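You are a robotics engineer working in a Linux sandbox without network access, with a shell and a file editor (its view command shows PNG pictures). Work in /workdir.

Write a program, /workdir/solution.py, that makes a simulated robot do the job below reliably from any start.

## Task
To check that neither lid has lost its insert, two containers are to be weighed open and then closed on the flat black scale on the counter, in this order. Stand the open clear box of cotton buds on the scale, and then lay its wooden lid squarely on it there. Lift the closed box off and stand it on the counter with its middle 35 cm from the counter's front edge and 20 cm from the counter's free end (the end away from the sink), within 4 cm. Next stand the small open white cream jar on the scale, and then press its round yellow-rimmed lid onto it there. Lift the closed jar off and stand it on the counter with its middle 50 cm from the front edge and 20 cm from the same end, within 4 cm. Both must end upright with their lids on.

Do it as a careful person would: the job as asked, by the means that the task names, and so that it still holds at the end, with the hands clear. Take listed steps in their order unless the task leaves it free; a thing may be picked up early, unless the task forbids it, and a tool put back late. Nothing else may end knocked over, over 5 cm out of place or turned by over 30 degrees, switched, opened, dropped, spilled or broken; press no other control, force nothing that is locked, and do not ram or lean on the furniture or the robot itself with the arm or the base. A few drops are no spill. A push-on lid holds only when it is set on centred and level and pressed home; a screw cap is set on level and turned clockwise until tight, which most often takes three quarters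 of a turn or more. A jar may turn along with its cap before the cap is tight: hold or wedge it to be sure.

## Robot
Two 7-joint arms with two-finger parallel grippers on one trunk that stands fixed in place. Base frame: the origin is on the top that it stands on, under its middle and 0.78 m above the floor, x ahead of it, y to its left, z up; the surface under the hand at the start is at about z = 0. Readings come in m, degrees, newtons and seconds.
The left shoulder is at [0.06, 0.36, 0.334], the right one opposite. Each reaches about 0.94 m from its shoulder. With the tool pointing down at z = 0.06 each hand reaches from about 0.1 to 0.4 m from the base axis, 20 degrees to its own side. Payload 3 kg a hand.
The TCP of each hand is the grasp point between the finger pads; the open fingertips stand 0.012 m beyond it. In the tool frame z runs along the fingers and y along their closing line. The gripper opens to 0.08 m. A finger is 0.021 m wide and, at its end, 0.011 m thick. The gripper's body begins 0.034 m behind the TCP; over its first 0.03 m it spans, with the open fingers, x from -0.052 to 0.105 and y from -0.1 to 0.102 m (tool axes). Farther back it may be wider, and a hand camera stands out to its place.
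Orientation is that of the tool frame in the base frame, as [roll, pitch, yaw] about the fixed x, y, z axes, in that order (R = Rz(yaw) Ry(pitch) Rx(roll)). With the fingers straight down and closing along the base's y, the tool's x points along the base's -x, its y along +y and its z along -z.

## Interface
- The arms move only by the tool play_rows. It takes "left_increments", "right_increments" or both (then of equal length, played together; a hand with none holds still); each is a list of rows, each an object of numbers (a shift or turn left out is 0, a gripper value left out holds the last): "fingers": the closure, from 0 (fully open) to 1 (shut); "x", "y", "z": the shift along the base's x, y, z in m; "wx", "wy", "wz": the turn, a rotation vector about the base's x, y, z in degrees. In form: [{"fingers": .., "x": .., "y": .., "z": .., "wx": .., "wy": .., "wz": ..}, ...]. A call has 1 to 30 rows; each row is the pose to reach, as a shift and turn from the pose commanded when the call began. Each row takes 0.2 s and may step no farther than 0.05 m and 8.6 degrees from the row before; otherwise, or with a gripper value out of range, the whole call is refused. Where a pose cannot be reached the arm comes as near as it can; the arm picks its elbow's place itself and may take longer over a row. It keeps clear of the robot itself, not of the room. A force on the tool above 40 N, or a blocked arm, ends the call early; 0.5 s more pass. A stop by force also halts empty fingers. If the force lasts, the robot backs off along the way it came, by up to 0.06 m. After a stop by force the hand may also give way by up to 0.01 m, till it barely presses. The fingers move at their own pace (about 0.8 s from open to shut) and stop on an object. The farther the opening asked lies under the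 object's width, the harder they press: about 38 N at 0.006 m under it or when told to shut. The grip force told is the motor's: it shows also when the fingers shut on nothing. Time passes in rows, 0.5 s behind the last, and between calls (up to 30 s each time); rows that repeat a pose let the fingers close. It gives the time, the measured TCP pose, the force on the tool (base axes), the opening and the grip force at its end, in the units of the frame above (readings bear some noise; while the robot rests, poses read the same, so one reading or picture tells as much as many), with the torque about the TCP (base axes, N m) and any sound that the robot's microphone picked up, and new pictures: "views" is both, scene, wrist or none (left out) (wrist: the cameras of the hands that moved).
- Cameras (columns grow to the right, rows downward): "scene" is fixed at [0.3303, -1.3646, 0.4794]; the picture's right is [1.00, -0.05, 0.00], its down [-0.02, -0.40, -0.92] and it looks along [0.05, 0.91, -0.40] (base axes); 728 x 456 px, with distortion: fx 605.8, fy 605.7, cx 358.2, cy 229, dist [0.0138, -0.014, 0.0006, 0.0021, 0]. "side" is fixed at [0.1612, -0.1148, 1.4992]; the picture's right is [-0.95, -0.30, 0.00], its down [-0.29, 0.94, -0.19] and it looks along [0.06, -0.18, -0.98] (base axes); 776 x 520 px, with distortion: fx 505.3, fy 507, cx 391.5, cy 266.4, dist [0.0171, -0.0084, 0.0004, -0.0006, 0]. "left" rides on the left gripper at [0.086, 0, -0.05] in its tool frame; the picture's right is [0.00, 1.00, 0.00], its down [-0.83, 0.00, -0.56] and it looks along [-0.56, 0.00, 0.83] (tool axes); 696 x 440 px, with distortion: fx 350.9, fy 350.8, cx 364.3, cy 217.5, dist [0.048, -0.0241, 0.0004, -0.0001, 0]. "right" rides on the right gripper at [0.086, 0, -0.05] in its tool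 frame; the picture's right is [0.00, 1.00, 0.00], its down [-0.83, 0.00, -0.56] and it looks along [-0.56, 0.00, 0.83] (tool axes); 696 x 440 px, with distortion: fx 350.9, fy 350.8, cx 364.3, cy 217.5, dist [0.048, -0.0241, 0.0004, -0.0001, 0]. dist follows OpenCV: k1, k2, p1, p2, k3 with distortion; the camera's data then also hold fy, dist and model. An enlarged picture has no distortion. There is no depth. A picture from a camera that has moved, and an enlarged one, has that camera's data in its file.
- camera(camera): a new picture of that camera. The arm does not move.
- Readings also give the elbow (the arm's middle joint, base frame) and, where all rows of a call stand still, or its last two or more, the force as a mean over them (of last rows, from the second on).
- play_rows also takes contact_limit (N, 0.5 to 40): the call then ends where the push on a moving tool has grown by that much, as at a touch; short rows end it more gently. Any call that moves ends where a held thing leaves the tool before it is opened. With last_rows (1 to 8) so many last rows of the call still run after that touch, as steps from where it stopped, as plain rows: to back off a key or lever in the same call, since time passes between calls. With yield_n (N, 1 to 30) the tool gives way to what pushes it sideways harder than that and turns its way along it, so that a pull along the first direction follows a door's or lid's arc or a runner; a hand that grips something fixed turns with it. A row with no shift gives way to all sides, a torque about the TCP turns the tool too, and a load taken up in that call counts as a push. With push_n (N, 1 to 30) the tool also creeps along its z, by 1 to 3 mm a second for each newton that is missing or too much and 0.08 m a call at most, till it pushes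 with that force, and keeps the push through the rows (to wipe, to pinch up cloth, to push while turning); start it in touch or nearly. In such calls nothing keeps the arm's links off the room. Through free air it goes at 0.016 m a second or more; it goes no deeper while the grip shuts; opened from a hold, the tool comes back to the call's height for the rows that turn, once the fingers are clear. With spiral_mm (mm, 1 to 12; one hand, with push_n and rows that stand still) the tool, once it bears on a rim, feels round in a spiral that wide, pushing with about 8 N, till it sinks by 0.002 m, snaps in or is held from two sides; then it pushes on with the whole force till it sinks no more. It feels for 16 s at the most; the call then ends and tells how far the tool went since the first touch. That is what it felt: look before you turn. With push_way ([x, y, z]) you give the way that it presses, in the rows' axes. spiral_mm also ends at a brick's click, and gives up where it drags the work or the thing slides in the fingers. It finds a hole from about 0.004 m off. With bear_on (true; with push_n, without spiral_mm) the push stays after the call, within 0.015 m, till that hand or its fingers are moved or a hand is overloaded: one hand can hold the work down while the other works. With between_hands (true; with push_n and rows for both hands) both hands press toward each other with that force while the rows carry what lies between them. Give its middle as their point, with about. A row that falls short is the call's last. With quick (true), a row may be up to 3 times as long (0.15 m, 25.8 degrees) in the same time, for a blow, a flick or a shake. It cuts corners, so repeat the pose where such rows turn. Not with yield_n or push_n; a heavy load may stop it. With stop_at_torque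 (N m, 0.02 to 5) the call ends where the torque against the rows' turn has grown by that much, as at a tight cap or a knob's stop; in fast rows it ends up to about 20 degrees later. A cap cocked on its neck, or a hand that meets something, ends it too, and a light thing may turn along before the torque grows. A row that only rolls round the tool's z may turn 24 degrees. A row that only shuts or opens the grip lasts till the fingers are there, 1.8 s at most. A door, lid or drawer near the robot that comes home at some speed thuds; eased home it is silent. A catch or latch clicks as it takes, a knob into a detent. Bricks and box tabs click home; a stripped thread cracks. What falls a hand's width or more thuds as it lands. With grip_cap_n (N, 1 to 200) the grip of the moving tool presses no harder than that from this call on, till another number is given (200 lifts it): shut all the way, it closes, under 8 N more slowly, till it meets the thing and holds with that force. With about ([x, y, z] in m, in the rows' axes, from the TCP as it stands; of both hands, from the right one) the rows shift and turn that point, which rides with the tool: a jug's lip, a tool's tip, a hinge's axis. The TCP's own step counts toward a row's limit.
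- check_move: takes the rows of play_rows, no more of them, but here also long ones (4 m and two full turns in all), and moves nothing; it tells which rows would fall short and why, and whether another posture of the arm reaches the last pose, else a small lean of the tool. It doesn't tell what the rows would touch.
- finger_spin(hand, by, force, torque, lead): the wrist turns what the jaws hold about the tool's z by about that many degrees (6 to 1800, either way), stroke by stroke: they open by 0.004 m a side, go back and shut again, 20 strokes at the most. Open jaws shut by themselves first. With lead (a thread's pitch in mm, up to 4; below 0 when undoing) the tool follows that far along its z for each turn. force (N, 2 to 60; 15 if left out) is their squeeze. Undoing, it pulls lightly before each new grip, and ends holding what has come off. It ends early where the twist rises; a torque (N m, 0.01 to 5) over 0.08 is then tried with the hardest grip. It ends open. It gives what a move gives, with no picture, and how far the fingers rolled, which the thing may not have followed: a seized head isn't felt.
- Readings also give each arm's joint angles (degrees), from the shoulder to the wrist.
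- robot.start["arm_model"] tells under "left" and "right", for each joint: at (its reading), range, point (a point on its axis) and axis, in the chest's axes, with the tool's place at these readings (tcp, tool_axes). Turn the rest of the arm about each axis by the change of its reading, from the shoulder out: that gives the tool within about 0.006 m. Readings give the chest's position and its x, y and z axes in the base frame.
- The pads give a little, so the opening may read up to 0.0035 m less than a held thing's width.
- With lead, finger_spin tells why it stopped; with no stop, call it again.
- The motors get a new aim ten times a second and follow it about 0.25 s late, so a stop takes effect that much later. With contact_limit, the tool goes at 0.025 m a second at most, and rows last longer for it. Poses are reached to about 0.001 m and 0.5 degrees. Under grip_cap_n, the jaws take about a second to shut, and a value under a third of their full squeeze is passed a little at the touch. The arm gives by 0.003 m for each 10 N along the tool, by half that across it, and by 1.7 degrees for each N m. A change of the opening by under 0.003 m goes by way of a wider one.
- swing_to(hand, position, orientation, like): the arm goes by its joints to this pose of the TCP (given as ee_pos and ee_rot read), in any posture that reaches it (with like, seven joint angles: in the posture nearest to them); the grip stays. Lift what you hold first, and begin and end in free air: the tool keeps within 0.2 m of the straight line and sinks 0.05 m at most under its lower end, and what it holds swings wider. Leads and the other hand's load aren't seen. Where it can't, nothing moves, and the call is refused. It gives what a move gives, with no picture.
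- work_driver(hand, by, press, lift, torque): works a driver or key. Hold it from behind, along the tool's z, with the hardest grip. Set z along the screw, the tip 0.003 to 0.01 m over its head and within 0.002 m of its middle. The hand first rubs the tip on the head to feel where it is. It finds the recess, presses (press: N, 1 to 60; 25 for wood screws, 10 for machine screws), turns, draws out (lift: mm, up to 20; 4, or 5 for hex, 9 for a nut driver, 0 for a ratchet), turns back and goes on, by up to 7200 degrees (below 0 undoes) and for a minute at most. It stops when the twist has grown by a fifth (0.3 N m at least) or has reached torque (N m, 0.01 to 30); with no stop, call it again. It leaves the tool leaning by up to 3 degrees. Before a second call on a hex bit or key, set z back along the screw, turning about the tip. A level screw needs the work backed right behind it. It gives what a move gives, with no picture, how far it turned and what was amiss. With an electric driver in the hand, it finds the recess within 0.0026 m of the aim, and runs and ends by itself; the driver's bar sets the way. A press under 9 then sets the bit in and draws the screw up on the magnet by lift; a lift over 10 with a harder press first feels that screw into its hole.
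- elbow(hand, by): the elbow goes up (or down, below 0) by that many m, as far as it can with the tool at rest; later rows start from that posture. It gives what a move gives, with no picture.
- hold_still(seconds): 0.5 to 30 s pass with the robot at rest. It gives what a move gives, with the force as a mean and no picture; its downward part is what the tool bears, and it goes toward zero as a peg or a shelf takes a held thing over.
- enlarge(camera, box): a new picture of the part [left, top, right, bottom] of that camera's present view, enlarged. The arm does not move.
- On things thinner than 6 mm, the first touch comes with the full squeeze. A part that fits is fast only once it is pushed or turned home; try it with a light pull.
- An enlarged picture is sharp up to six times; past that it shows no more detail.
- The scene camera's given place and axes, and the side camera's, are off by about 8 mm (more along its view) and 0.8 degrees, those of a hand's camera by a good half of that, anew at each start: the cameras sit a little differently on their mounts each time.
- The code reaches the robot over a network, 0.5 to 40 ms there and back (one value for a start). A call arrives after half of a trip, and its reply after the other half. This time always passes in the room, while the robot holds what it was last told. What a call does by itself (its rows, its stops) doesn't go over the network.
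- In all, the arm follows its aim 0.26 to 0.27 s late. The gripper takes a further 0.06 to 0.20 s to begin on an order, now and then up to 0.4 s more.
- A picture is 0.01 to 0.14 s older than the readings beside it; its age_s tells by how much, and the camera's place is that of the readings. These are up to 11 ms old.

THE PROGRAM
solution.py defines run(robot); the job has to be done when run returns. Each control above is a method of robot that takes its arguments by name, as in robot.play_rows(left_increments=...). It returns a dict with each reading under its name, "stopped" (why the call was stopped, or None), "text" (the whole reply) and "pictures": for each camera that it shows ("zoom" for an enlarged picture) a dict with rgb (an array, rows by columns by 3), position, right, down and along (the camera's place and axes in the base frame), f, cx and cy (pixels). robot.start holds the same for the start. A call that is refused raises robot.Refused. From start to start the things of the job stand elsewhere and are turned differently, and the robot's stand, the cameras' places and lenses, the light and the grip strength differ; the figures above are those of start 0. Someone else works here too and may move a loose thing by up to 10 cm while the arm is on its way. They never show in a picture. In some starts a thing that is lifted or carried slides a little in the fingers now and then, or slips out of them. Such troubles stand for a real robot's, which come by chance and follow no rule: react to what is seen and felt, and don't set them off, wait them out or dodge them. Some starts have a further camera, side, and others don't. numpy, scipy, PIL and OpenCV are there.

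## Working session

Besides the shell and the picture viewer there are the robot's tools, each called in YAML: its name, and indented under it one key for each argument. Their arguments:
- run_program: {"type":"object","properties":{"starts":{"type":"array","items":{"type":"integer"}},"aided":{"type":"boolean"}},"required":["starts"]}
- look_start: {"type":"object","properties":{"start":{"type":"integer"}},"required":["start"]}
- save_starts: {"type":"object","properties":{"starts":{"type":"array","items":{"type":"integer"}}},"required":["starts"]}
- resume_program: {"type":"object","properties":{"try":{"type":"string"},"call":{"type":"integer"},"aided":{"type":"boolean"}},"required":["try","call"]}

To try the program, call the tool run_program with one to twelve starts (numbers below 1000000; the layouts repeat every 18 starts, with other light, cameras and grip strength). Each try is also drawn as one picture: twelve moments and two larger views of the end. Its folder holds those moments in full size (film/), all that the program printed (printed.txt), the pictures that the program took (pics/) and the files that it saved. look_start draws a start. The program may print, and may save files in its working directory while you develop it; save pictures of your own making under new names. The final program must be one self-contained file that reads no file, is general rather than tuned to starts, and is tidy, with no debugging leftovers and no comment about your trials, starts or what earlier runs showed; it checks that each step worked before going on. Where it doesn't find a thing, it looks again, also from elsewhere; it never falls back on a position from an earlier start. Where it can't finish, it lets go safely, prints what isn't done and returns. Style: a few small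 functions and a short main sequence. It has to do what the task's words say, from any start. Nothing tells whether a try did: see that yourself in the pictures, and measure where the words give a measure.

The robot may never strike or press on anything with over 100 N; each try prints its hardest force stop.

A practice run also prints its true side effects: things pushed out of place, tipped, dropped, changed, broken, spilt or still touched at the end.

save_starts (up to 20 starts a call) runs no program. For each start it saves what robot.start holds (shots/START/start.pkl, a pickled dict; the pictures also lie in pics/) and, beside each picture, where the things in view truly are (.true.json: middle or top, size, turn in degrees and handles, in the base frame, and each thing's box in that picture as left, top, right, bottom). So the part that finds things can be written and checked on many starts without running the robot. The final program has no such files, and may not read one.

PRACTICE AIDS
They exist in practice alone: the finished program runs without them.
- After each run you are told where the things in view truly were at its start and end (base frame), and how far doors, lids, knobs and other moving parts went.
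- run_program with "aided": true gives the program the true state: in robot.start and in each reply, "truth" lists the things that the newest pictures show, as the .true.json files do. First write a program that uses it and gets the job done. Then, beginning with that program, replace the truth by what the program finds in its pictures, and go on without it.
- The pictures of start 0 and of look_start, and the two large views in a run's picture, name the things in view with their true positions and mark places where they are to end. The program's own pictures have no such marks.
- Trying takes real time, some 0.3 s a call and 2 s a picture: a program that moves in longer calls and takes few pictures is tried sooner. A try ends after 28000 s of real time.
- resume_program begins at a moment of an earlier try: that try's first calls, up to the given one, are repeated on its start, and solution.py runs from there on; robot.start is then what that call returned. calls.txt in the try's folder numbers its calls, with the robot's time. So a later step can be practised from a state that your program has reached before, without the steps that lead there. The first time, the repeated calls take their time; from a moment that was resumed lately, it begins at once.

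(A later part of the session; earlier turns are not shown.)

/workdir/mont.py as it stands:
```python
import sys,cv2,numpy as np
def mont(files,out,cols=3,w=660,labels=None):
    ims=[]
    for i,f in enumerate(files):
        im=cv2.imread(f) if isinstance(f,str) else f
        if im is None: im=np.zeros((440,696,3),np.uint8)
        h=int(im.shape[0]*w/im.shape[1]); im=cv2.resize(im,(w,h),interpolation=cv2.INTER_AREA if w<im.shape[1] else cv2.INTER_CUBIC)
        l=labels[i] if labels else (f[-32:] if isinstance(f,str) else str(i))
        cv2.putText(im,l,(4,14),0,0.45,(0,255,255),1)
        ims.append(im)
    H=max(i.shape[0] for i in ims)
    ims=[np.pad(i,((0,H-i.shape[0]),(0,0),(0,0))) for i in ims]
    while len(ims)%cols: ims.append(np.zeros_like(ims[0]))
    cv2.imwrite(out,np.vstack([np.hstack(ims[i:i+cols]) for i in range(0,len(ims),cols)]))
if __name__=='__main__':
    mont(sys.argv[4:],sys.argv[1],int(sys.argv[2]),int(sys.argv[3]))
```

View /workdir/v/a.png

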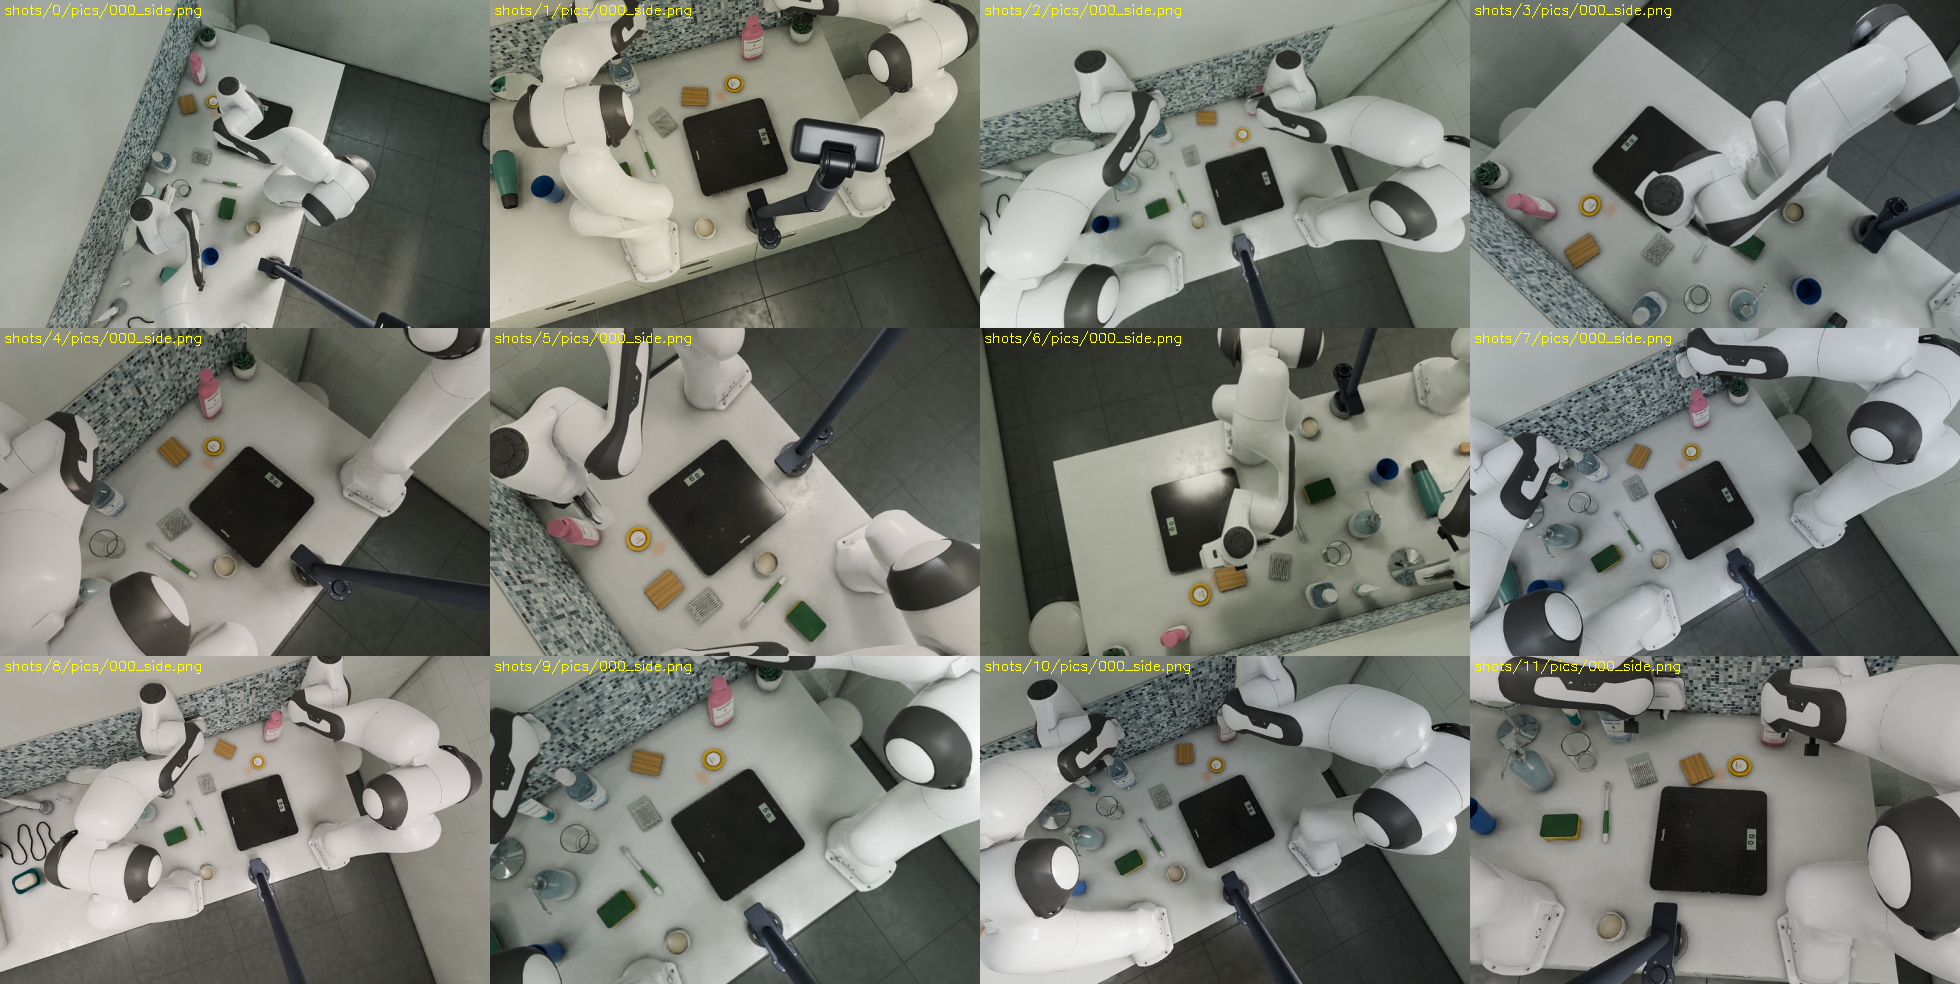

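View /workdir/v/b.png

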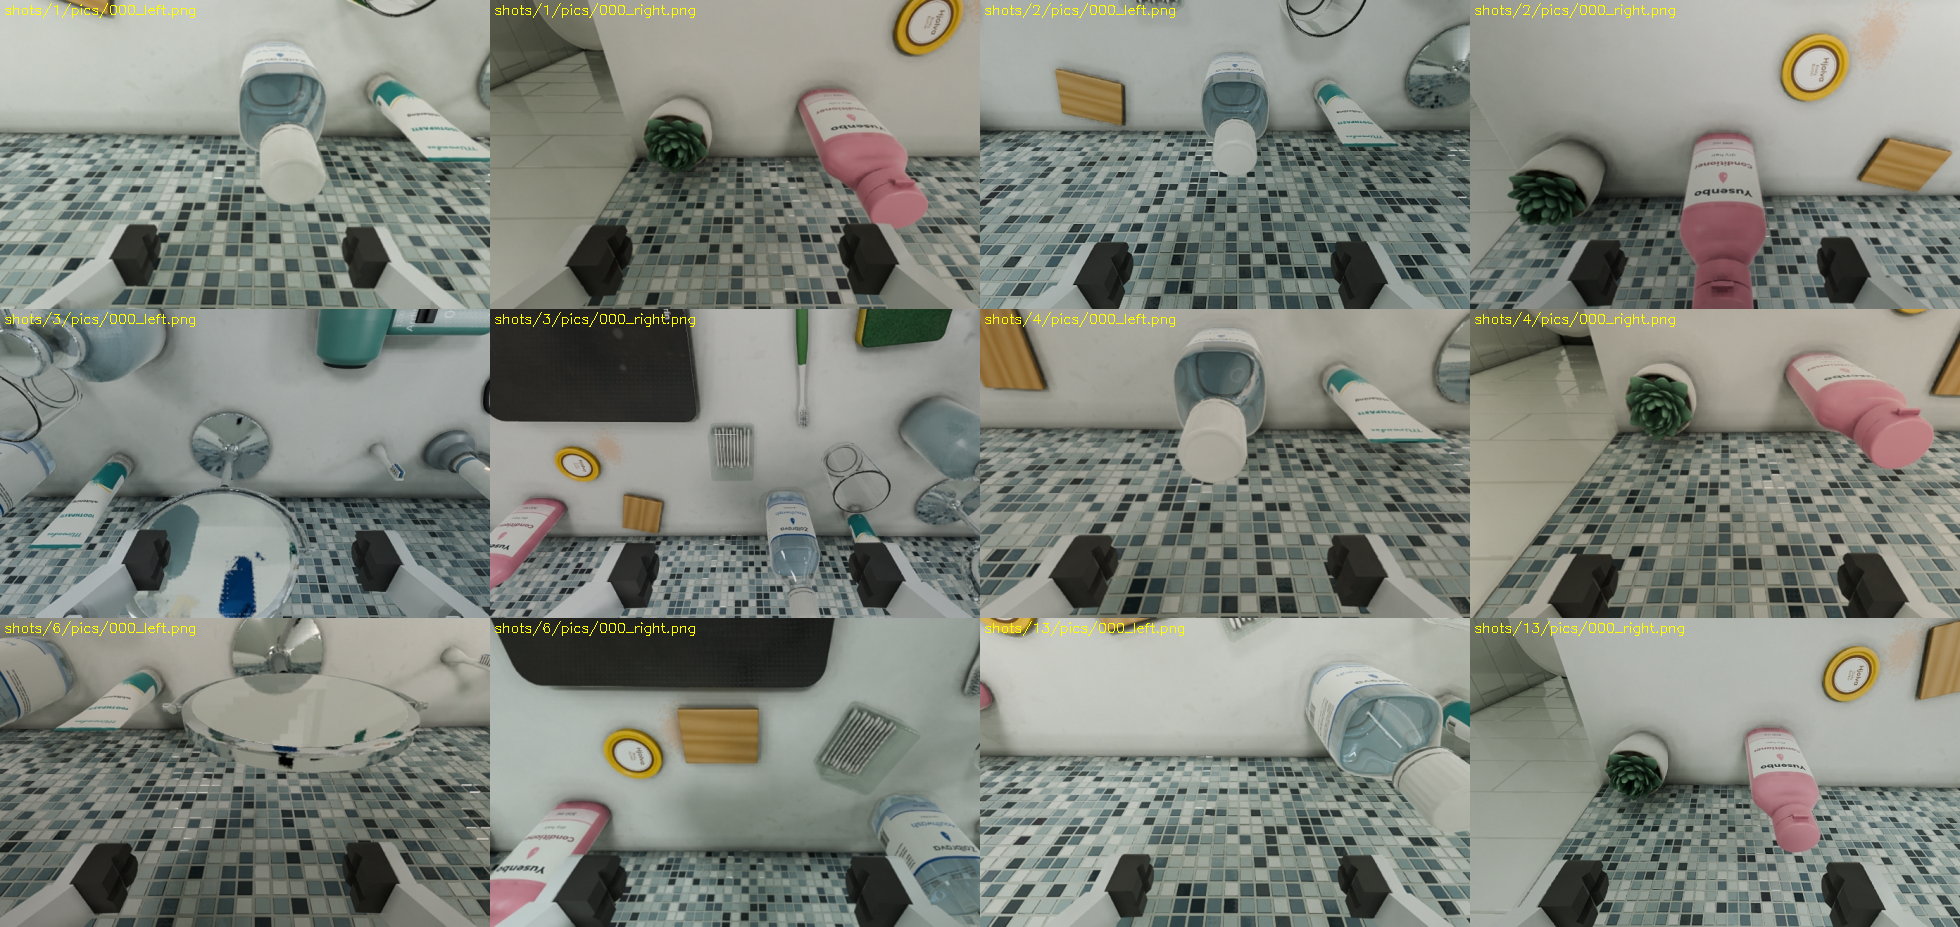

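```bash
cd /workdir; cat > lib0.py <<'E'
import numpy as np, cv2, time, pickle, os
from scipy.spatial.transform import Rotation as Rot
def down(yaw, lean=0, roll=0):
    # yaw: heading of camera's view; lean>0 : fingers point toward heading
    return Rot.from_euler('z',yaw,degrees=True)*Rot.from_euler('y',-lean,degrees=True)*Rot.from_euler('x',roll,degrees=True)*Rot.from_euler('y',180,degrees=True)
class B:
    def __init__(s,robot): s.r=robot; s.last=robot.start
    def pose(s,h): return np.array(s.last[h+'_ee_pos']),Rot.from_euler('xyz',s.last[h+'_ee_rot'],degrees=True)
    def row(s,h,p,R,f=1.0):
        p0,R0=s.pose(h); d=(np.array(p)-p0)*f; w=(R*R0.inv()).as_rotvec(degrees=True)*f
        return dict(x=d[0],y=d[1],z=d[2],wx=w[0],wy=w[1],wz=w[2])
    def move(s,h,p,R=None,step=0.04,fingers=None,**k):
        p0,R0=s.pose(h); R=R0 if R is None else R
        n=max(1,int(np.ceil(max(np.linalg.norm(np.array(p)-p0)/step,np.degrees((R*R0.inv()).magnitude())/8))))
        rows=[s.row(h,p,R,(i+1)/n) for i in range(n)]
        if fingers is not None:
            for r in rows: r['fingers']=fingers
        s.last=s.r.play_rows(**{h+'_increments':rows},**k); return s.last
    def shot(s,c,name):
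        p=s.r.camera(camera=c)['pictures'][c]; pickle.dump(p,open(name+'.pkl','wb')); return p
def truth(r,n):
    return [t for t in r['truth'] if t['name']==n][0]
E
cat lib0.py > solution.py; cat >> solution.py <<'E'
def run(robot):
    b=B(robot)
    print(os.getcwd(), os.listdir('.'), os.path.exists('/workdir/lib0.py'), [m for m in dir(robot) if not m.startswith('_')])
    j=np.array(truth(robot.start,'body butter jar')['centre'])
    for h in ('left','right'):
        for yaw in (-135,-90,-45,0,45,90,135):
            for lean in (0,):
                R=down(yaw,lean)
                rows=[b.row(h,[0.3,j[1],0.25],R),b.row(h,j+[0,0,0.15],R),b.row(h,j,R)]
                t=time.time()
                r=robot.check_move(**{h+'_increments':rows})
                print(h,yaw,lean,round(time.time()-t,2),r['text'])
    print({k:v for k,v in r.items()})
    r=b.move('left',[0.4,0.2,0.35],down(-60),views='wrist')
    print(r['text'], r.keys())
    r=robot.enlarge(camera='left',box=[200,100,400,230]); print(r['text'],{k:(v if k!='rgb' else v.shape) for k,v in r['pictures']['zoom'].items()})
    r=robot.hold_still(seconds=1); print(r['text'])
E
```

```text
(no output)
```

run_program:
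  starts: [13]
  aided: true

```text
start 13: the program ran to its end; ended at 4 s after 17 calls; force stops 0; side effects: none; picture: runs/002_start13/film.png
truly, at the start (base frame, m): cotton bud box middle [0.494, 0.19, 0.02], turned -153.0 degrees; bathroom scale pan top [0.27, 0.028, 0.024], turned 0.0 degrees; cotton bud box lid middle [0.489, 0.067, 0.006], turned 14.0 degrees; bathroom counter top [0.32, 0.385, 0.0], turned 0.0 degrees; body butter jar middle [-0.014, 0.14, 0.025], turned -138.0 degrees; lid middle [0.61, 0.31, 0.202], turned -90.0 degrees; conditioner bottle flip lid middle [0.61, -0.16, 0.2], turned to -0.0 degrees (shut 0.0, open 150.0); mouthwash bottle middle [0.61, 0.31, 0.107], turned -90.0 degrees; conditioner bottle middle [0.61, -0.16, 0.097], turned -90.0 degrees; cotton bud middle [0.505, 0.173, 0.006], turned -154.0 degrees; cotton bud middle [0.506, 0.167, 0.006], turned -154.0 degrees; cotton bud middle [0.499, 0.176, 0.006], turned -153.0 degrees; cotton bud middle [0.498, 0.182, 0.006], turned -153.0 degrees; cotton bud middle [0.497, 0.188, 0.006], turned -153.0 degrees; cotton bud middle [0.491, 0.192, 0.006], turned -154.0 degrees; cotton bud middle [0.49, 0.198, 0.006], turned -154.0 degrees
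truly, at the end (base frame, m): cotton bud box middle [0.494, 0.19, 0.02], turned -153.0 degrees; bathroom scale pan top [0.27, 0.028, 0.024], turned 0.0 degrees; cotton bud box lid middle [0.489, 0.067, 0.006], turned 14.0 degrees; bathroom counter top [0.32, 0.385, 0.0], turned 0.0 degrees; body butter jar middle [-0.014, 0.14, 0.025], turned -138.0 degrees; conditioner bottle flip lid middle [0.61, -0.16, 0.2], turned to -0.0 degrees (shut 0.0, open 150.0); conditioner bottle middle [0.61, -0.16, 0.097], turned -90.0 degrees; lid middle [0.61, 0.31, 0.202], turned -90.0 degrees; succulent middle [0.635, -0.36, 0.053], turned -90.0 degrees; cotton bud middle [0.482, 0.213, 0.006], turned -153.0 degrees; cotton bud middle [0.483, 0.207, 0.006], turned -153.0 degrees; lid middle [0.51, -0.06, 0.005], turned 0.0 degrees; cotton bud middle [0.489, 0.204, 0.006], turned -153.0 degrees; cotton bud middle [0.49, 0.198, 0.006], turned -154.0 degrees; cotton bud middle [0.491, 0.192, 0.006], turned -154.0 degrees; mouthwash bottle middle [0.61, 0.31, 0.107], turned -90.0 degrees
truly, parts that move: conditioner bottle flip lid turns from 0 (shut) to 150 (open) degrees: -0 at the start, -0 to -0 on the way, -0 at the end
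4.0, 'tilt': 0, 'foot_top_z': [0.004, 0.009]}, {'name': 'cotton bud', 'centre': [0.49, 0.198, 0.006], 'size': [0.075, 0.004, 0.004], 'yaw': -154.0, 'tilt': 0, 'foot_top_z': [0.004, 0.009]}], 'pictures': {}}
t: 2.3
left_ee_pos: [0.3994, 0.2002, 0.3509]
left_ee_rot: [179.7, 0.0, 119.8]
left_contact_force: [-0.2, 0.2, -0.2]
left_ft_torque: [-0.03, -0.02, 0.03]
left_finger_gap: 0.08
left_finger_force: 0.0
left_joint angles: [19.9, -31.8, 5.0, 146.8, 2.6, 64.8, -37.2]
left_elbow: [-0.0332, 0.3858, 0.6452]
right_ee_pos: [0.5096, -0.2317, 0.3175]
right_ee_rot: [-180.0, 0.0, -180.0]
right_contact_force: [0.4, -0.2, 0.2]
right_ft_torque: [-0.01, 0.04, -0.01]
right_finger_gap: 0.0801
right_finger_force: 0.0
right_joint angles: [9.4, -12.8, 6.3, 135.0, 1.7, 57.7, 14.6]
right_elbow: [0.0692, -0.3493, 0.6588]
left joints allow a turn about the tool's z of: [230.0, -190.0]
chest position: [-0.0001, 0.0, 0.3341]
chest axes: [[1.0, 0.0001, 0.0], [-0.0001, 1.0, 0.0], [0.0, 0.0, 1.0]] dict_keys(['stopped', 'text', 't', 'left_ee_pos', 'left_ee_rot', 'left_contact_force', 'left_ft_torque', 'left_finger_gap', 'left_finger_force', 'left_joint angles', 'left_elbow', 'right_ee_pos', 'right_ee_rot', 'right_contact_force', 'right_ft_torque', 'right_finger_gap', 'right_finger_force', 'right_joint angles', 'right_elbow', "left joints allow a turn about the tool's z of", 'chest position', 'chest axes', 'truth', 'pictures'])
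3.40 times; it has an f, cx and cy of its own {'position': array([0.3566, 0.2734, 0.4013]), 'right': array([0.8675, 0.4974, 0.0049]), 'down': array([ 0.4089, -0.7186,  0.5626]), 'along': array([ 0.2834, -0.486 , -0.8267]), 'f': 1194.4, 'cx': 564.1, 'cy': 397.9, 'age_s': 0.137, 'rgb': (441, 696, 3)}
t: 3.9
left_ee_pos: [0.4001, 0.1999, 0.351]
left_ee_rot: [179.8, -0.2, 120.1]
left_contact_force: [-0.4, -0.1, -0.7]
left_mean force: [-0.05, 0.09, -0.16]
left_ft_torque: [-0.01, -0.02, 0.01]
left_finger_gap: 0.08
left_finger_force: 0.1
left_joint angles: [19.8, -31.6, 5.0, 146.6, 2.6, 65.0, -37.0]
left_elbow: [-0.0313, 0.3847, 0.6457]
right_ee_pos: [0.5096, -0.2318, 0.3175]
right_ee_rot: [-180.0, 0.0, -180.0]
right_contact_force: [0.6, -0.7, -0.5]
right_mean force: [0.01, -0.21, 0.08]
right_ft_torque: [-0.02, -0.02, 0.0]
right_finger_gap: 0.0801
right_finger_force: 0.1
right_joint angles: [9.4, -12.8, 6.3, 135.1, 1.6, 57.7, 14.6]
right_elbow: [0.0692, -0.3493, 0.6588]
chest position: [-0.0001, 0.0, 0.3341]
chest axes: [[1.0, 0.0, 0.0], [0.0, 1.0, 0.0], [0.0, 0.0, 1.0]]
```

```bash
cd /workdir; ls -R runs/002_start13 | head -40; cut -c1-700 runs/002_start13/printed.txt | head -40; head -5 runs/002_start13/calls.txt | cut -c1-300
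```

```text
runs/002_start13:
calls.txt
film
film.png
pics
printed.txt
solution.py

runs/002_start13/film:
00_0s.png
01_0s.png
02_0s.png
03_0s.png
04_0s.png
05_0s.png
06_4s.png
07_4s.png
08_4s.png
09_4s.png
10_4s.png
11_4s.png

runs/002_start13/pics:
000_left.json
000_left.png
000_right.json
000_right.png
000_scene.json
000_scene.png
000_side.json
000_side.png
015_left.json
015_left.png
016_zoom.json
016_zoom.png
/workdir/runs/002_start13 ['.link', 'solution.py', 'printed.txt', 'pics'] True ['Refused', 'start']
left -135 0 1.0 left hand would fall short: row 2, 3 (row 2: joint 2, 4 at its end (1 is at the shoulder); short by 0.167 m and 0.0 degrees; another posture of the arm reaches the last pose)
left -90 0 0.59 left hand would fall short: row 2, 3 (row 2: joint 2, 4 at its end (1 is at the shoulder); short by 0.162 m and 0.0 degrees; another posture of the arm reaches the last pose)
left -45 0 0.63 left hand would fall short: row 2, 3 (row 2: joint 2, 4 at its end (1 is at the shoulder); short by 0.167 m and 0.0 degrees; another posture of the arm reaches the last pose)
left 0 0 0.61 left hand would fall short: row 2, 3 (row 2: joint 2, 4 at its end (1 is at the shoulder); short by 0.167 m and 0.0 degrees; no clear posture reaches the last pose from here; it does with the tool turned by [-11.0, 11.0, 0.0] degrees about the base axes)
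left 45 0 0.48 left hand would fall short: row 2, 3 (row 2: joint 2, 4 at its end (1 is at the shoulder); short by 0.167 m and 0.0 degrees; another posture of the arm reaches the last pose)
left 90 0 0.67 left hand would fall short: row 2, 3 (row 2: joint 2, 4 at its end (1 is at the shoulder); short by 0.162 m and 0.0 degrees; no clear posture reaches the last pose from here; it does with the tool turned by [0.0, -15.0, 0.0] degrees about the base axes)
left 135 0 0.57 left hand would fall short: row 1, 2, 3 (row 1: the arm would meet the robot's body; short by 0.015 m and 6.0 degrees; another posture of the arm reaches the last pose)
right -135 0 0.72 right hand would fall short: row 1, 2, 3 (row 1: the arm would meet the robot's body; short by 0.1 m and 31.0 degrees; no clear posture reaches the last pose from here; it does with the tool turned by [-11.0, -11.0, 0.0] degrees about the base axes)
right -90 0 0.74 right hand would fall short: row 2, 3 (row 2: the arm would meet the robot's body; short by 0.322 m and 0.0 degrees; no clear posture reaches the last pose from here; it does with the tool turned by [11.0, 11.0, 0.0] degrees about the base axes)
right -45 0 0.7 right hand would fall short: row 2, 3 (row 2: the arm would meet the robot's body; short by 0.109 m and 0.0 degrees; no clear posture reaches the last pose from here; it does with the tool turned by [0.0, 15.0, 0.0] degrees about the base axes)
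right 0 0 0.99 right hand would fall short: row 2, 3 (row 2: the arm would meet the other arm; short by 0.131 m and 0.0 degrees; no clear posture reaches the last pose from here; it does with the tool turned by [0.0, -15.0, 0.0] degrees about the base axes)
right 45 0 1.2 right hand would fall short: row 2, 3 (row 2: the arm would meet the other arm; short by 0.151 m and 0.0 degrees; no clear posture reaches the last pose from here; it does with the tool turned by [-11.0, -11.0, 0.0] degrees about the base axes)
right 90 0 1.21 right hand would fall short: row 2, 3 (row 2: the arm would meet the robot's body; short by 0.108 m and 0.0 degrees; no clear posture reaches the last pose from here; it does with the tool turned by [0.0, -15.0, 0.0] degrees about the base axes)
right 135 0 1.13 right hand would fall short: row 2, 3 (row 2: the arm would meet the robot's body; short by 0.111 m and 0.0 degrees; no clear posture reaches the last pose from here; it does with the tool turned by [0.0, -15.0, 0.0] degrees about the base axes)
{'stopped': None, 'text': "right hand would fall short: row 2, 3 (row 2: the arm would meet the robot's body; short by 0.111 m and 0.0 degrees; no clear posture reaches the last pose from here; it does with the tool turned by [0.0, -15.0, 0.0] degrees about the base axes)", 'right hand would fall short': "row 2, 3 (row 2: the arm would meet the robot's body; short by 0.111 m and 0.0 degrees; no clear posture reaches the last pose from here; it does with the tool turned by [0.0, -15.0, 0.0] degrees about the base axes)", 'truth': [{'name': 'cotton bud box', 'centre': [0.494, 0.19, 0.02], 'size': [0.09, 0.07, 0.04], 'yaw': -153.0, 'tilt': 0, 'foot_top_z': [0.0, 0.04]}, {'name': 'bathroom scale
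t: 2.3
left_ee_pos: [0.3994, 0.2002, 0.3509]
left_ee_rot: [179.7, 0.0, 119.8]
left_contact_force: [-0.2, 0.2, -0.2]
left_ft_torque: [-0.03, -0.02, 0.03]
left_finger_gap: 0.08
left_finger_force: 0.0
left_joint angles: [19.9, -31.8, 5.0, 146.8, 2.6, 64.8, -37.2]
left_elbow: [-0.0332, 0.3858, 0.6452]
right_ee_pos: [0.5096, -0.2317, 0.3175]
right_ee_rot: [-180.0, 0.0, -180.0]
right_contact_force: [0.4, -0.2, 0.2]
right_ft_torque: [-0.01, 0.04, -0.01]
right_finger_gap: 0.0801
right_finger_force: 0.0
right_joint angles: [9.4, -12.8, 6.3, 135.0, 1.7, 57.7, 14.6]
right_elbow: [0.0692, -0.3493, 0.6588]
left joints allow a turn about the tool's z of: [230.0, -190.0]
chest position: [-0.0001, 0.0, 0.3341]
chest axes: [[1.0, 0.0001, 0.0], [-0.0001, 1.0, 0.0], [0.0, 0.0, 1.0]] dict_keys(['stopped', 'text', 't', 'left_ee_pos', 'left_ee_rot', 'left_contact_force', 'left_ft_torque', 'left_finger_gap', 'left_finger_force', 'left_joint angles', 'left_elbow', 'right_ee_pos', 'right_ee_rot', 'right_contact_force', 'right_ft_torque', 'right_finger_gap', 'right_finger_force', 'right_joint angles', 'right_elbow', "left joints allow a turn about the tool's z of", 'chest position', 'chest axes', 'truth', 'pictures'])
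3.40 times; it has an f, cx and cy of its own {'position': array([0.3566, 0.2734, 0.4013]), 'right': array([0.8675, 0.4974, 0.0049]), 'down': array([ 0.4089, -0.7186,  0.5626]), 'along': array([ 0.2834, -0.486 , -0.8267]), 'f': 1194.4, 'cx': 564.1, 'cy': 397.9, 'age_s': 0.137, 'rgb': (441, 696, 3)}
t: 3.9
left_ee_pos: [0.4001, 0.1999, 0.351]
left_ee_rot: [179.8, -0.2, 120.1]
1 0.1 s check_move
2 0.1 s check_move
3 0.1 s check_move
4 0.1 s check_move
5 0.2 s check_move
```

```bash
cd /workdir; cat > geo.py <<'E'
import numpy as np,cv2,pickle,json
def K(p): return np.array([[p['f'],0,p['cx']],[0,p.get('fy',p['f']),p['cy']],[0,0,1.]])
def Rm(p): return np.array([p['right'],p['down'],p['along']],float)
def proj(p,X):
    X=np.asarray(X,float); c=(X.reshape(-1,3)-p['position'])@Rm(p).T
    x=c[:,:2]/np.maximum(c[:,2:],1e-3); d=np.asarray(p.get('dist',np.zeros(5)))
    r2=np.minimum((x**2).sum(1),2.5); k=1+d[0]*r2+d[1]*r2**2
    u=x[:,0]*k+2*d[2]*x[:,0]*x[:,1]+d[3]*(r2+2*x[:,0]**2); v=x[:,1]*k+d[2]*(r2+2*x[:,1]**2)+2*d[3]*x[:,0]*x[:,1]
    return np.stack([u*p['f']+p['cx'],v*p.get('fy',p['f'])+p['cy']],-1).reshape(X.shape[:-1]+(2,))
def ray(p,uv):
    x=cv2.undistortPoints(np.asarray(uv,float).reshape(-1,1,2),K(p),np.asarray(p.get('dist',np.zeros(5)),float)).reshape(-1,2)
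    return np.c_[x,np.ones(len(x))]@Rm(p)
def hit(p,uv,ax,val):
    r=ray(p,uv); t=(val-p['position'][ax])/r[:,ax]; return p['position']+r*t[:,None]
def ortho(p,o,u,v,w,h):
    g=np.array(o)+np.arange(w)[None,:,None]*np.array(u)+np.arange(h)[:,None,None]*np.array(v)
    m=proj(p,g).astype(np.float32); return cv2.remap(p['rgb'],m[...,0],m[...,1],cv2.INTER_LINEAR)
def loadpic(f):
    p=json.load(open(f[:-4]+'.json')); p={k:(np.array(v) if isinstance(v,list) else v) for k,v in p.items()}
    p['rgb']=cv2.imread(f)[...,::-1].copy(); return p
E
python3 - <<'E'
from geo import *
ims=[]
for s in (14,9,5):
    p=loadpic(f'shots/{s}/pics/000_scene.png')
    im=ortho(p,[-0.2,0,0.5],[0.001,0,0],[0,0,-0.001],400,550)
    for x in range(0,400,50): im[:,x]=(255,0,0) if x==200 else (im[:,x]*0.5+np.array([0,127,0]))
    for z in range(0,550,50): im[z]=(255,0,0) if z==500 else (im[z]*0.5+np.array([0,127,0]))
    ims.append(im)
p=loadpic(f'shots/3/pics/000_scene.png')
im=ortho(p,[0,0.2,0.5],[0,-0.001,0],[0,0,-0.001],750,550)
for x in range(0,750,50): im[:,x]=(255,0,0) if x==200 else (im[:,x]*0.5+np.array([0,127,0]))
for z in range(0,550,50): im[z]=(255,0,0) if z==500 else (im[z]*0.5+np.array([0,127,0]))
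ims.append(im)
cv2.imwrite('v/a.png',np.hstack(ims)[...,::-1])
E
cat lib0.py > solution.py; cat >> solution.py <<'E'
def view(b,h,target,dist,yaw,lean,name):
    R=down(yaw,lean); al=R.apply([-0.5627,0,0.8266]); cam=np.array(target)-al*dist
    p=cam-R.apply([0.086,0,-0.05])
    r=b.move(h,p,R); print(name,p.round(3),r['stopped'],r[h+'_ee_pos'])
    robot=b.r; robot.hold_still(seconds=0.5); b.shot(h,name)
def run(robot):
    b=B(robot)
    T={t['name']:t for t in robot.start['truth']}
    box=np.array(T['cotton bud box']['centre']); lid=np.array(T['cotton bud box lid']['centre']); jar=np.array(T['body butter jar']['centre'])
    ys=T['bathroom scale pan']['top'][1]-0.018; yl=np.array([0.51,ys-0.07,0.005])
    for h in ('left','right'):
        p,R=b.pose(h); b.move(h,p+[-0.03,0,0.12])
    b.move('left',[0.36,0.3,0.5],down(0,-34)); b.shot('left','sl')
    b.move('right',[0.36,-0.4,0.5],down(0,-34)); b.shot('right','sr')
    b.move('left',[0.36,0.45,0.5],down(0,0))
    b.move('right',[0.36,0,0.3],down(0,0))
    view(b,'right',box,0.2,0,0,'box1')
    view(b,'right',box,0.2,0,-30,'box2')
    view(b,'right',box,0.2,60,-10,'box3')
    view(b,'right',lid,0.2,0,0,'lid1')
    view(b,'right',lid,0.2,0,25,'lid2')
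    view(b,'right',yl,0.2,0,25,'yl1')
    view(b,'right',yl,0.2,0,-10,'yl2')
    b.move('right',[0.33,0,0.2],down(60,0))
    view(b,'right',jar,0.2,90,0,'jar1')
    view(b,'right',jar,0.2,90,-30,'jar2')
    robot.enlarge(camera='scene',box=[100,150,400,340])
E
```

```text
(no output)
```

View /workdir/v/a.png

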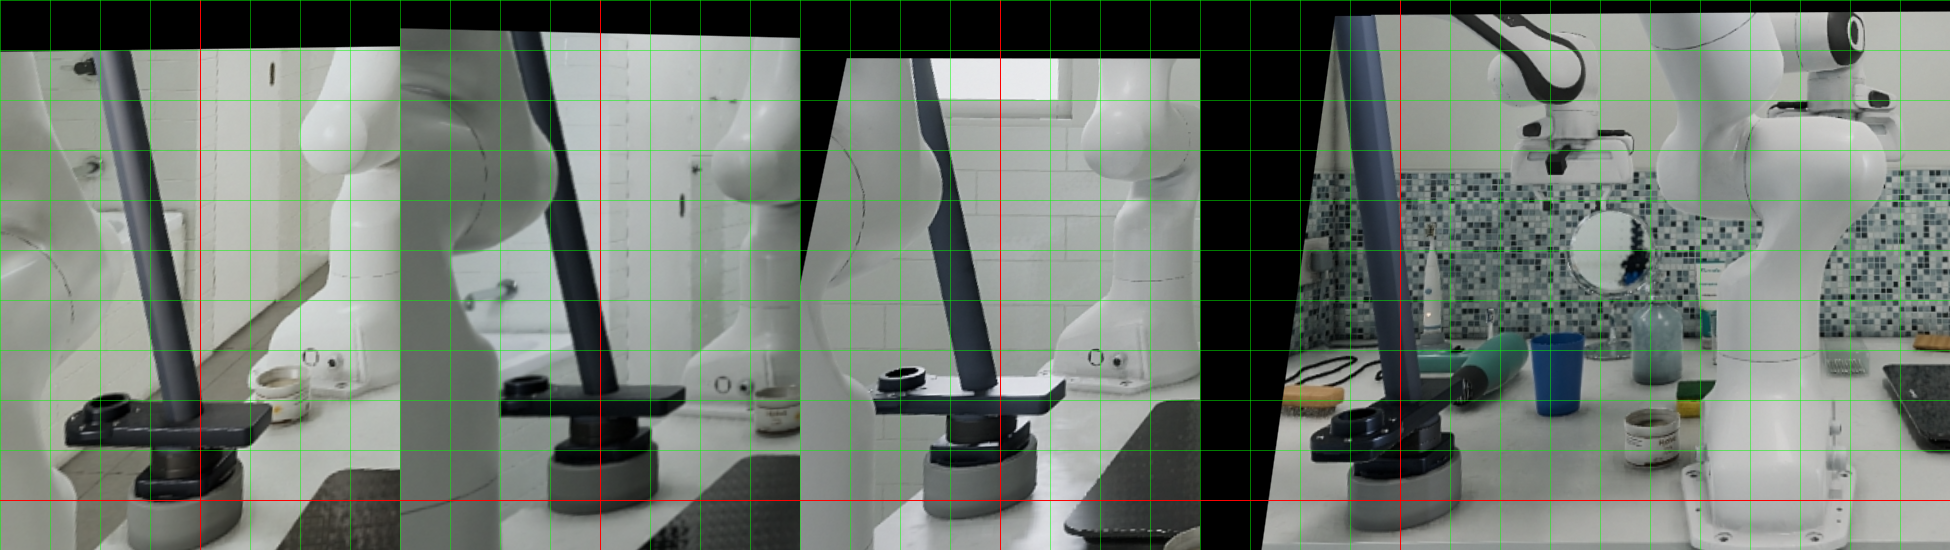

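run_program:
  starts: [4]
  aided: true

```text
start 4: the program ran to its end; ended at 39 s after 37 calls; force stops 0; side effects: none; picture: runs/003_start4/film.png
truly, at the start (base frame, m): cotton bud box middle [0.409, 0.175, 0.02], turned -100.0 degrees; bathroom scale pan top [0.27, -0.022, 0.024], turned 0.0 degrees; cotton bud box lid middle [0.598, -0.003, 0.006], turned -2.0 degrees; bathroom counter top [0.32, 0.335, 0.0], turned 0.0 degrees; body butter jar middle [0.198, 0.163, 0.025], turned -2.0 degrees; lid middle [0.61, 0.26, 0.202], turned -90.0 degrees; conditioner bottle flip lid middle [0.61, -0.21, 0.2], turned to -0.0 degrees (shut 0.0, open 150.0); mouthwash bottle middle [0.61, 0.26, 0.107], turned -90.0 degrees; conditioner bottle middle [0.61, -0.21, 0.097], turned -90.0 degrees; toothpaste tube middle [0.63, 0.4, 0.083], turned -90.0 degrees; tumbler middle [0.5, 0.35, 0.046], turned -90.0 degrees; succulent middle [0.635, -0.41, 0.053], turned -90.0 degrees; soap pump middle [0.414, 0.47, 0.165], slid to -0.0 (shut 0.0, open 0.016); soap pump collar middle [0.43, 0.47, 0.076], turned 0.0 degrees; tilting mirror glass middle [0.6, 0.58, 0.19], turned to 0.0 degrees (shut 0.0, open 40.0); cotton bud middle [0.435, 0.17, 0.006], turned -100.0 degrees
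truly, at the end (base frame, m): cotton bud box middle [0.409, 0.175, 0.02], turned -100.0 degrees; bathroom scale pan top [0.27, -0.022, 0.024], turned 0.0 degrees; cotton bud box lid middle [0.598, -0.003, 0.006], turned -2.0 degrees; bathroom counter top [0.32, 0.335, 0.0], turned 0.0 degrees; body butter jar middle [0.198, 0.163, 0.025], turned -2.0 degrees; toothbrush middle [0.34, 0.26, 0.008], turned 8.0 degrees; sponge middle [0.28, 0.37, 0.016]; cotton bud middle [0.383, 0.18, 0.006], turned -100.0 degrees; cotton bud middle [0.389, 0.177, 0.006], turned -100.0 degrees; cotton bud middle [0.395, 0.179, 0.006], turned -100.0 degrees; cotton bud middle [0.4, 0.176, 0.006], turned -100.0 degrees; cotton bud middle [0.406, 0.174, 0.006], turned -101.0 degrees; cotton bud middle [0.412, 0.176, 0.006], turned -100.0 degrees; cotton bud middle [0.418, 0.173, 0.006], turned -100.0 degrees; cotton bud middle [0.423, 0.171, 0.006], turned -100.0 degrees; cotton bud middle [0.429, 0.173, 0.006], turned -101.0 degrees
truly, parts that move: conditioner bottle flip lid turns from 0 (shut) to 150 (open) degrees: -0 at the start, -0 to -0 on the way, -0 at the end; soap pump slides from 0 (shut) to 16 (open) mm: -0 at the start, -0 to -0 on the way, -0 at the end; tilting mirror glass turns from 0 (shut) to 40 (open) degrees: 0 at the start, 0 to 0 on the way, 0 at the end
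box1 [0.382 0.175 0.135] None [0.3834, 0.1741, 0.1347]
box2 [0.444 0.175 0.133] None [0.4438, 0.1749, 0.1325]
box3 [0.406 0.17  0.138] None [0.4064, 0.1702, 0.1382]
lid1 [ 0.571 -0.003  0.121] None [0.5722, -0.0026, 0.1225]
lid2 [ 0.525 -0.003  0.099] None [0.5242, -0.0035, 0.0981]
yl1 [ 0.437 -0.11   0.098] None [0.4385, -0.1097, 0.0995]
yl2 [ 0.504 -0.11   0.123] None [0.5037, -0.1101, 0.1213]
jar1 [0.198 0.136 0.14 ] None [0.1974, 0.1368, 0.1407]
jar2 [0.198 0.198 0.138] None [0.1989, 0.1979, 0.138]
```

```bash
cd /workdir; ls runs/003_start4/pics; python3 mont.py v/a.png 3 660 $(ls runs/003_start4/pics/*.png | grep -v 000_)
```

```text
000_left.json
000_left.png
000_right.json
000_right.png
000_scene.json
000_scene.png
000_side.json
000_side.png
004_left.json
004_left.png
007_right.json
007_right.png
013_right.json
013_right.png
016_right.json
016_right.png
020_right.json
020_right.png
023_right.json
023_right.png
027_right.json
027_right.png
030_right.json
030_right.png
034_right.json
034_right.png
038_right.json
038_right.png
042_right.json
042_right.png
043_zoom.json
043_zoom.png
```

View /workdir/v/a.png

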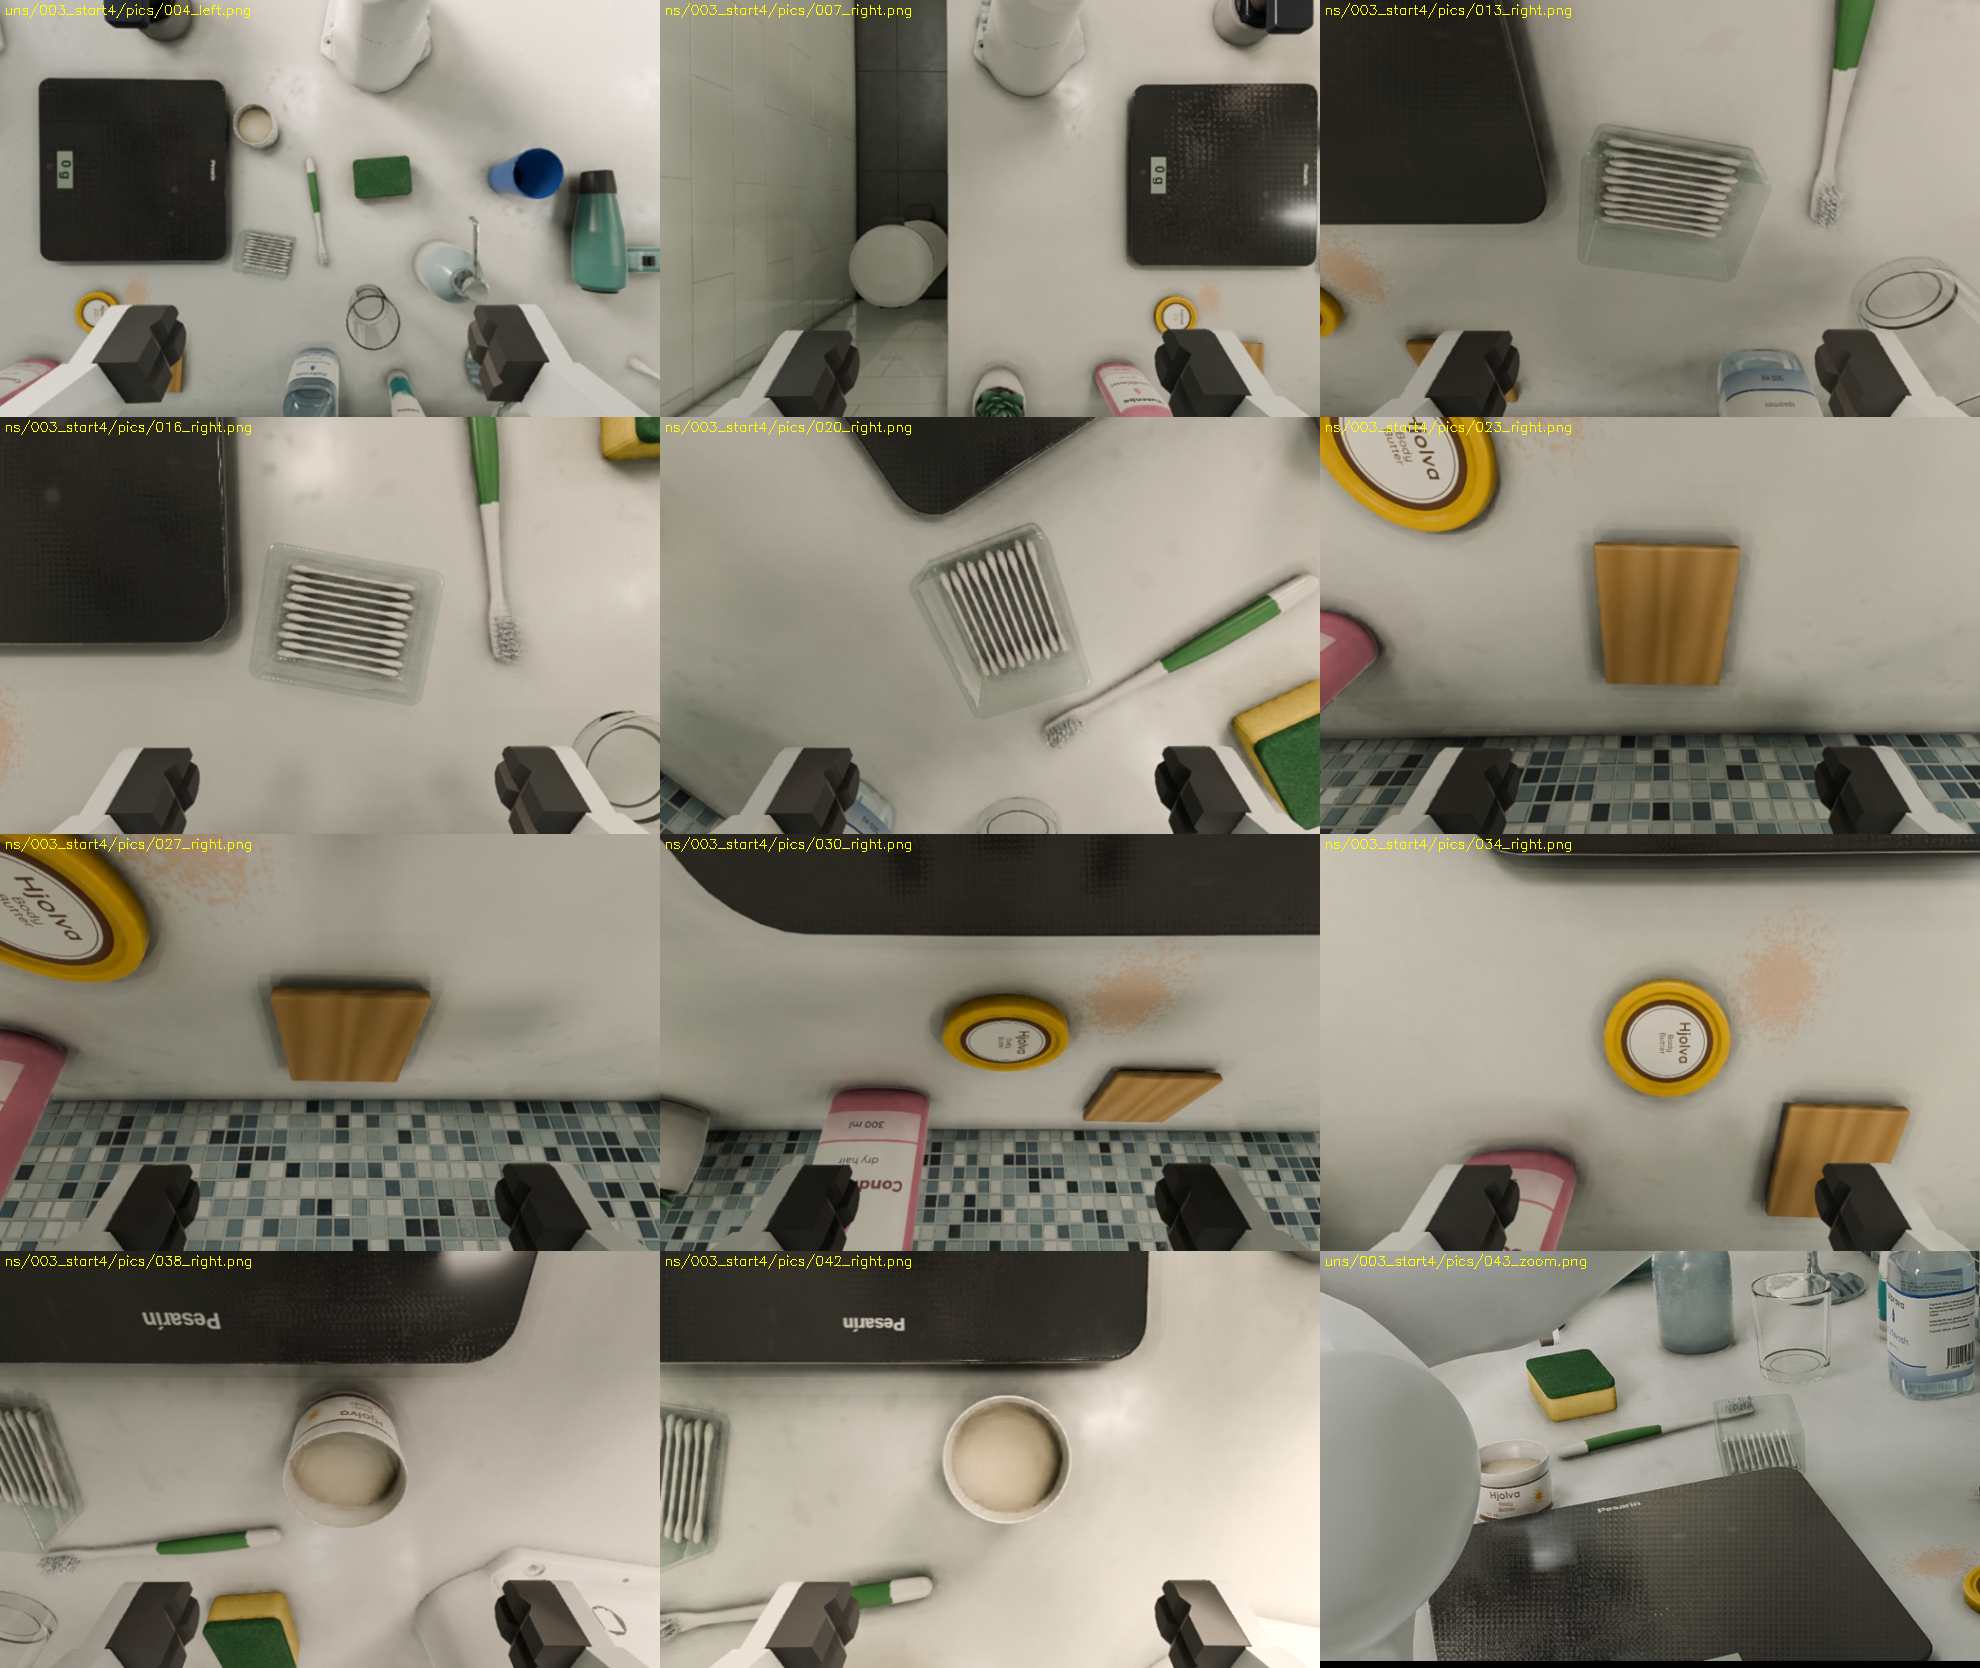

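```bash
cd /workdir; cat lib0.py > solution.py; cat >> solution.py <<'E'
import re
def short(t):
    m=re.search(r'row (\d+): (.*?); short by ([\d.]+) m and ([\d.]+)',t)
    if not m: return 'OK' if 'short' not in t else t
    w=m.group(2).replace("the arm would meet the ",'').replace(' at its end (1 is at the shoulder)','').replace("robot's ",'').replace('joint ','j').replace(' ','')
    return f"r{m.group(1)}{w[:6]}{int(float(m.group(3))*1000)}"+('*' if 'another posture' in t else '')
def run(robot):
    b=B(robot)
    for h in ('left','right'):
        p,R=b.pose(h); b.move(h,p+[-0.03,0,0.12])
    b.move('left',[0.36,0.66,0.45],down(45)); b.move('left',[0.12,0.8,0.45],down(80))
    r=b.move('right',[0.35,0,0.2],down(70)); print(r['text'])
    J=[(0.017,0.18),(0.074,0.224),(0.024,0.136),(0.04,0.215),(-0.014,0.14),(0.0,0.219),(0.174,0.247)]
    first=True
    for j in J:
        print('right',j)
        for lean in (-15,0,15,30):
            out=[]
            for yaw in (45,70,90,110,135,165):
                R=down(yaw,lean)
                rows=[b.row('right',p,R) for p in ([0.25,j[1],0.1],[*j,0.1],[*j,0.03])]
                t=robot.check_move(right_increments=rows)['text']
                if first and 'would fall' not in t: print(t); first=False
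                out.append(f'{yaw}:{short(t):16s}')
            print('  ',f'{lean:4d}',*out)
    b.move('right',[0.4,-0.3,0.4],down(0)); b.move('right',[0.25,-0.7,0.45],down(-60))
    b.move('left',[0.36,0.66,0.45],down(45)); b.move('left',[0.42,0.3,0.35],down(0)); r=b.move('left',[0.3,0.1,0.2],down(-50)); print(r['text'])
    for j in J[:6]:
        az=np.degrees(np.arctan2(j[1]-0.36,j[0]-0.06))
        print('left',j,round(az))
        for lean in (-15,-25,-35,-45):
            out=[]
            for yaw in (az-30,az,az+30,az+60):
                R=down(yaw,lean)
                rows=[b.row('left',p,R) for p in ([0.22,j[1]-0.02,0.1],[*j,0.09],[*j,0.035])]
                out.append(f'{round(yaw)}:{short(robot.check_move(left_increments=rows)["text"]):16s}')
            print('  ',f'{lean:4d}',*out)
    for j in [(0.138,-0.136),(0.111,-0.226),(0.054,-0.15),(0.28,-0.35),(0.43,-0.35)]:
        print('left',j)
        for lean in (0,15):
            out=[]
            for yaw in (0,-45,-70,-90,-110,-135):
                R=down(yaw,lean)
                rows=[b.row('left',p,R) for p in ([0.27,-0.1,0.1],[*j,0.1],[*j,0.03])]
                out.append(f'{round(yaw)}:{short(robot.check_move(left_increments=rows)["text"]):16s}')
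            print('  ',f'{lean:4d}',*out)
E
```

```text
(no output)
```

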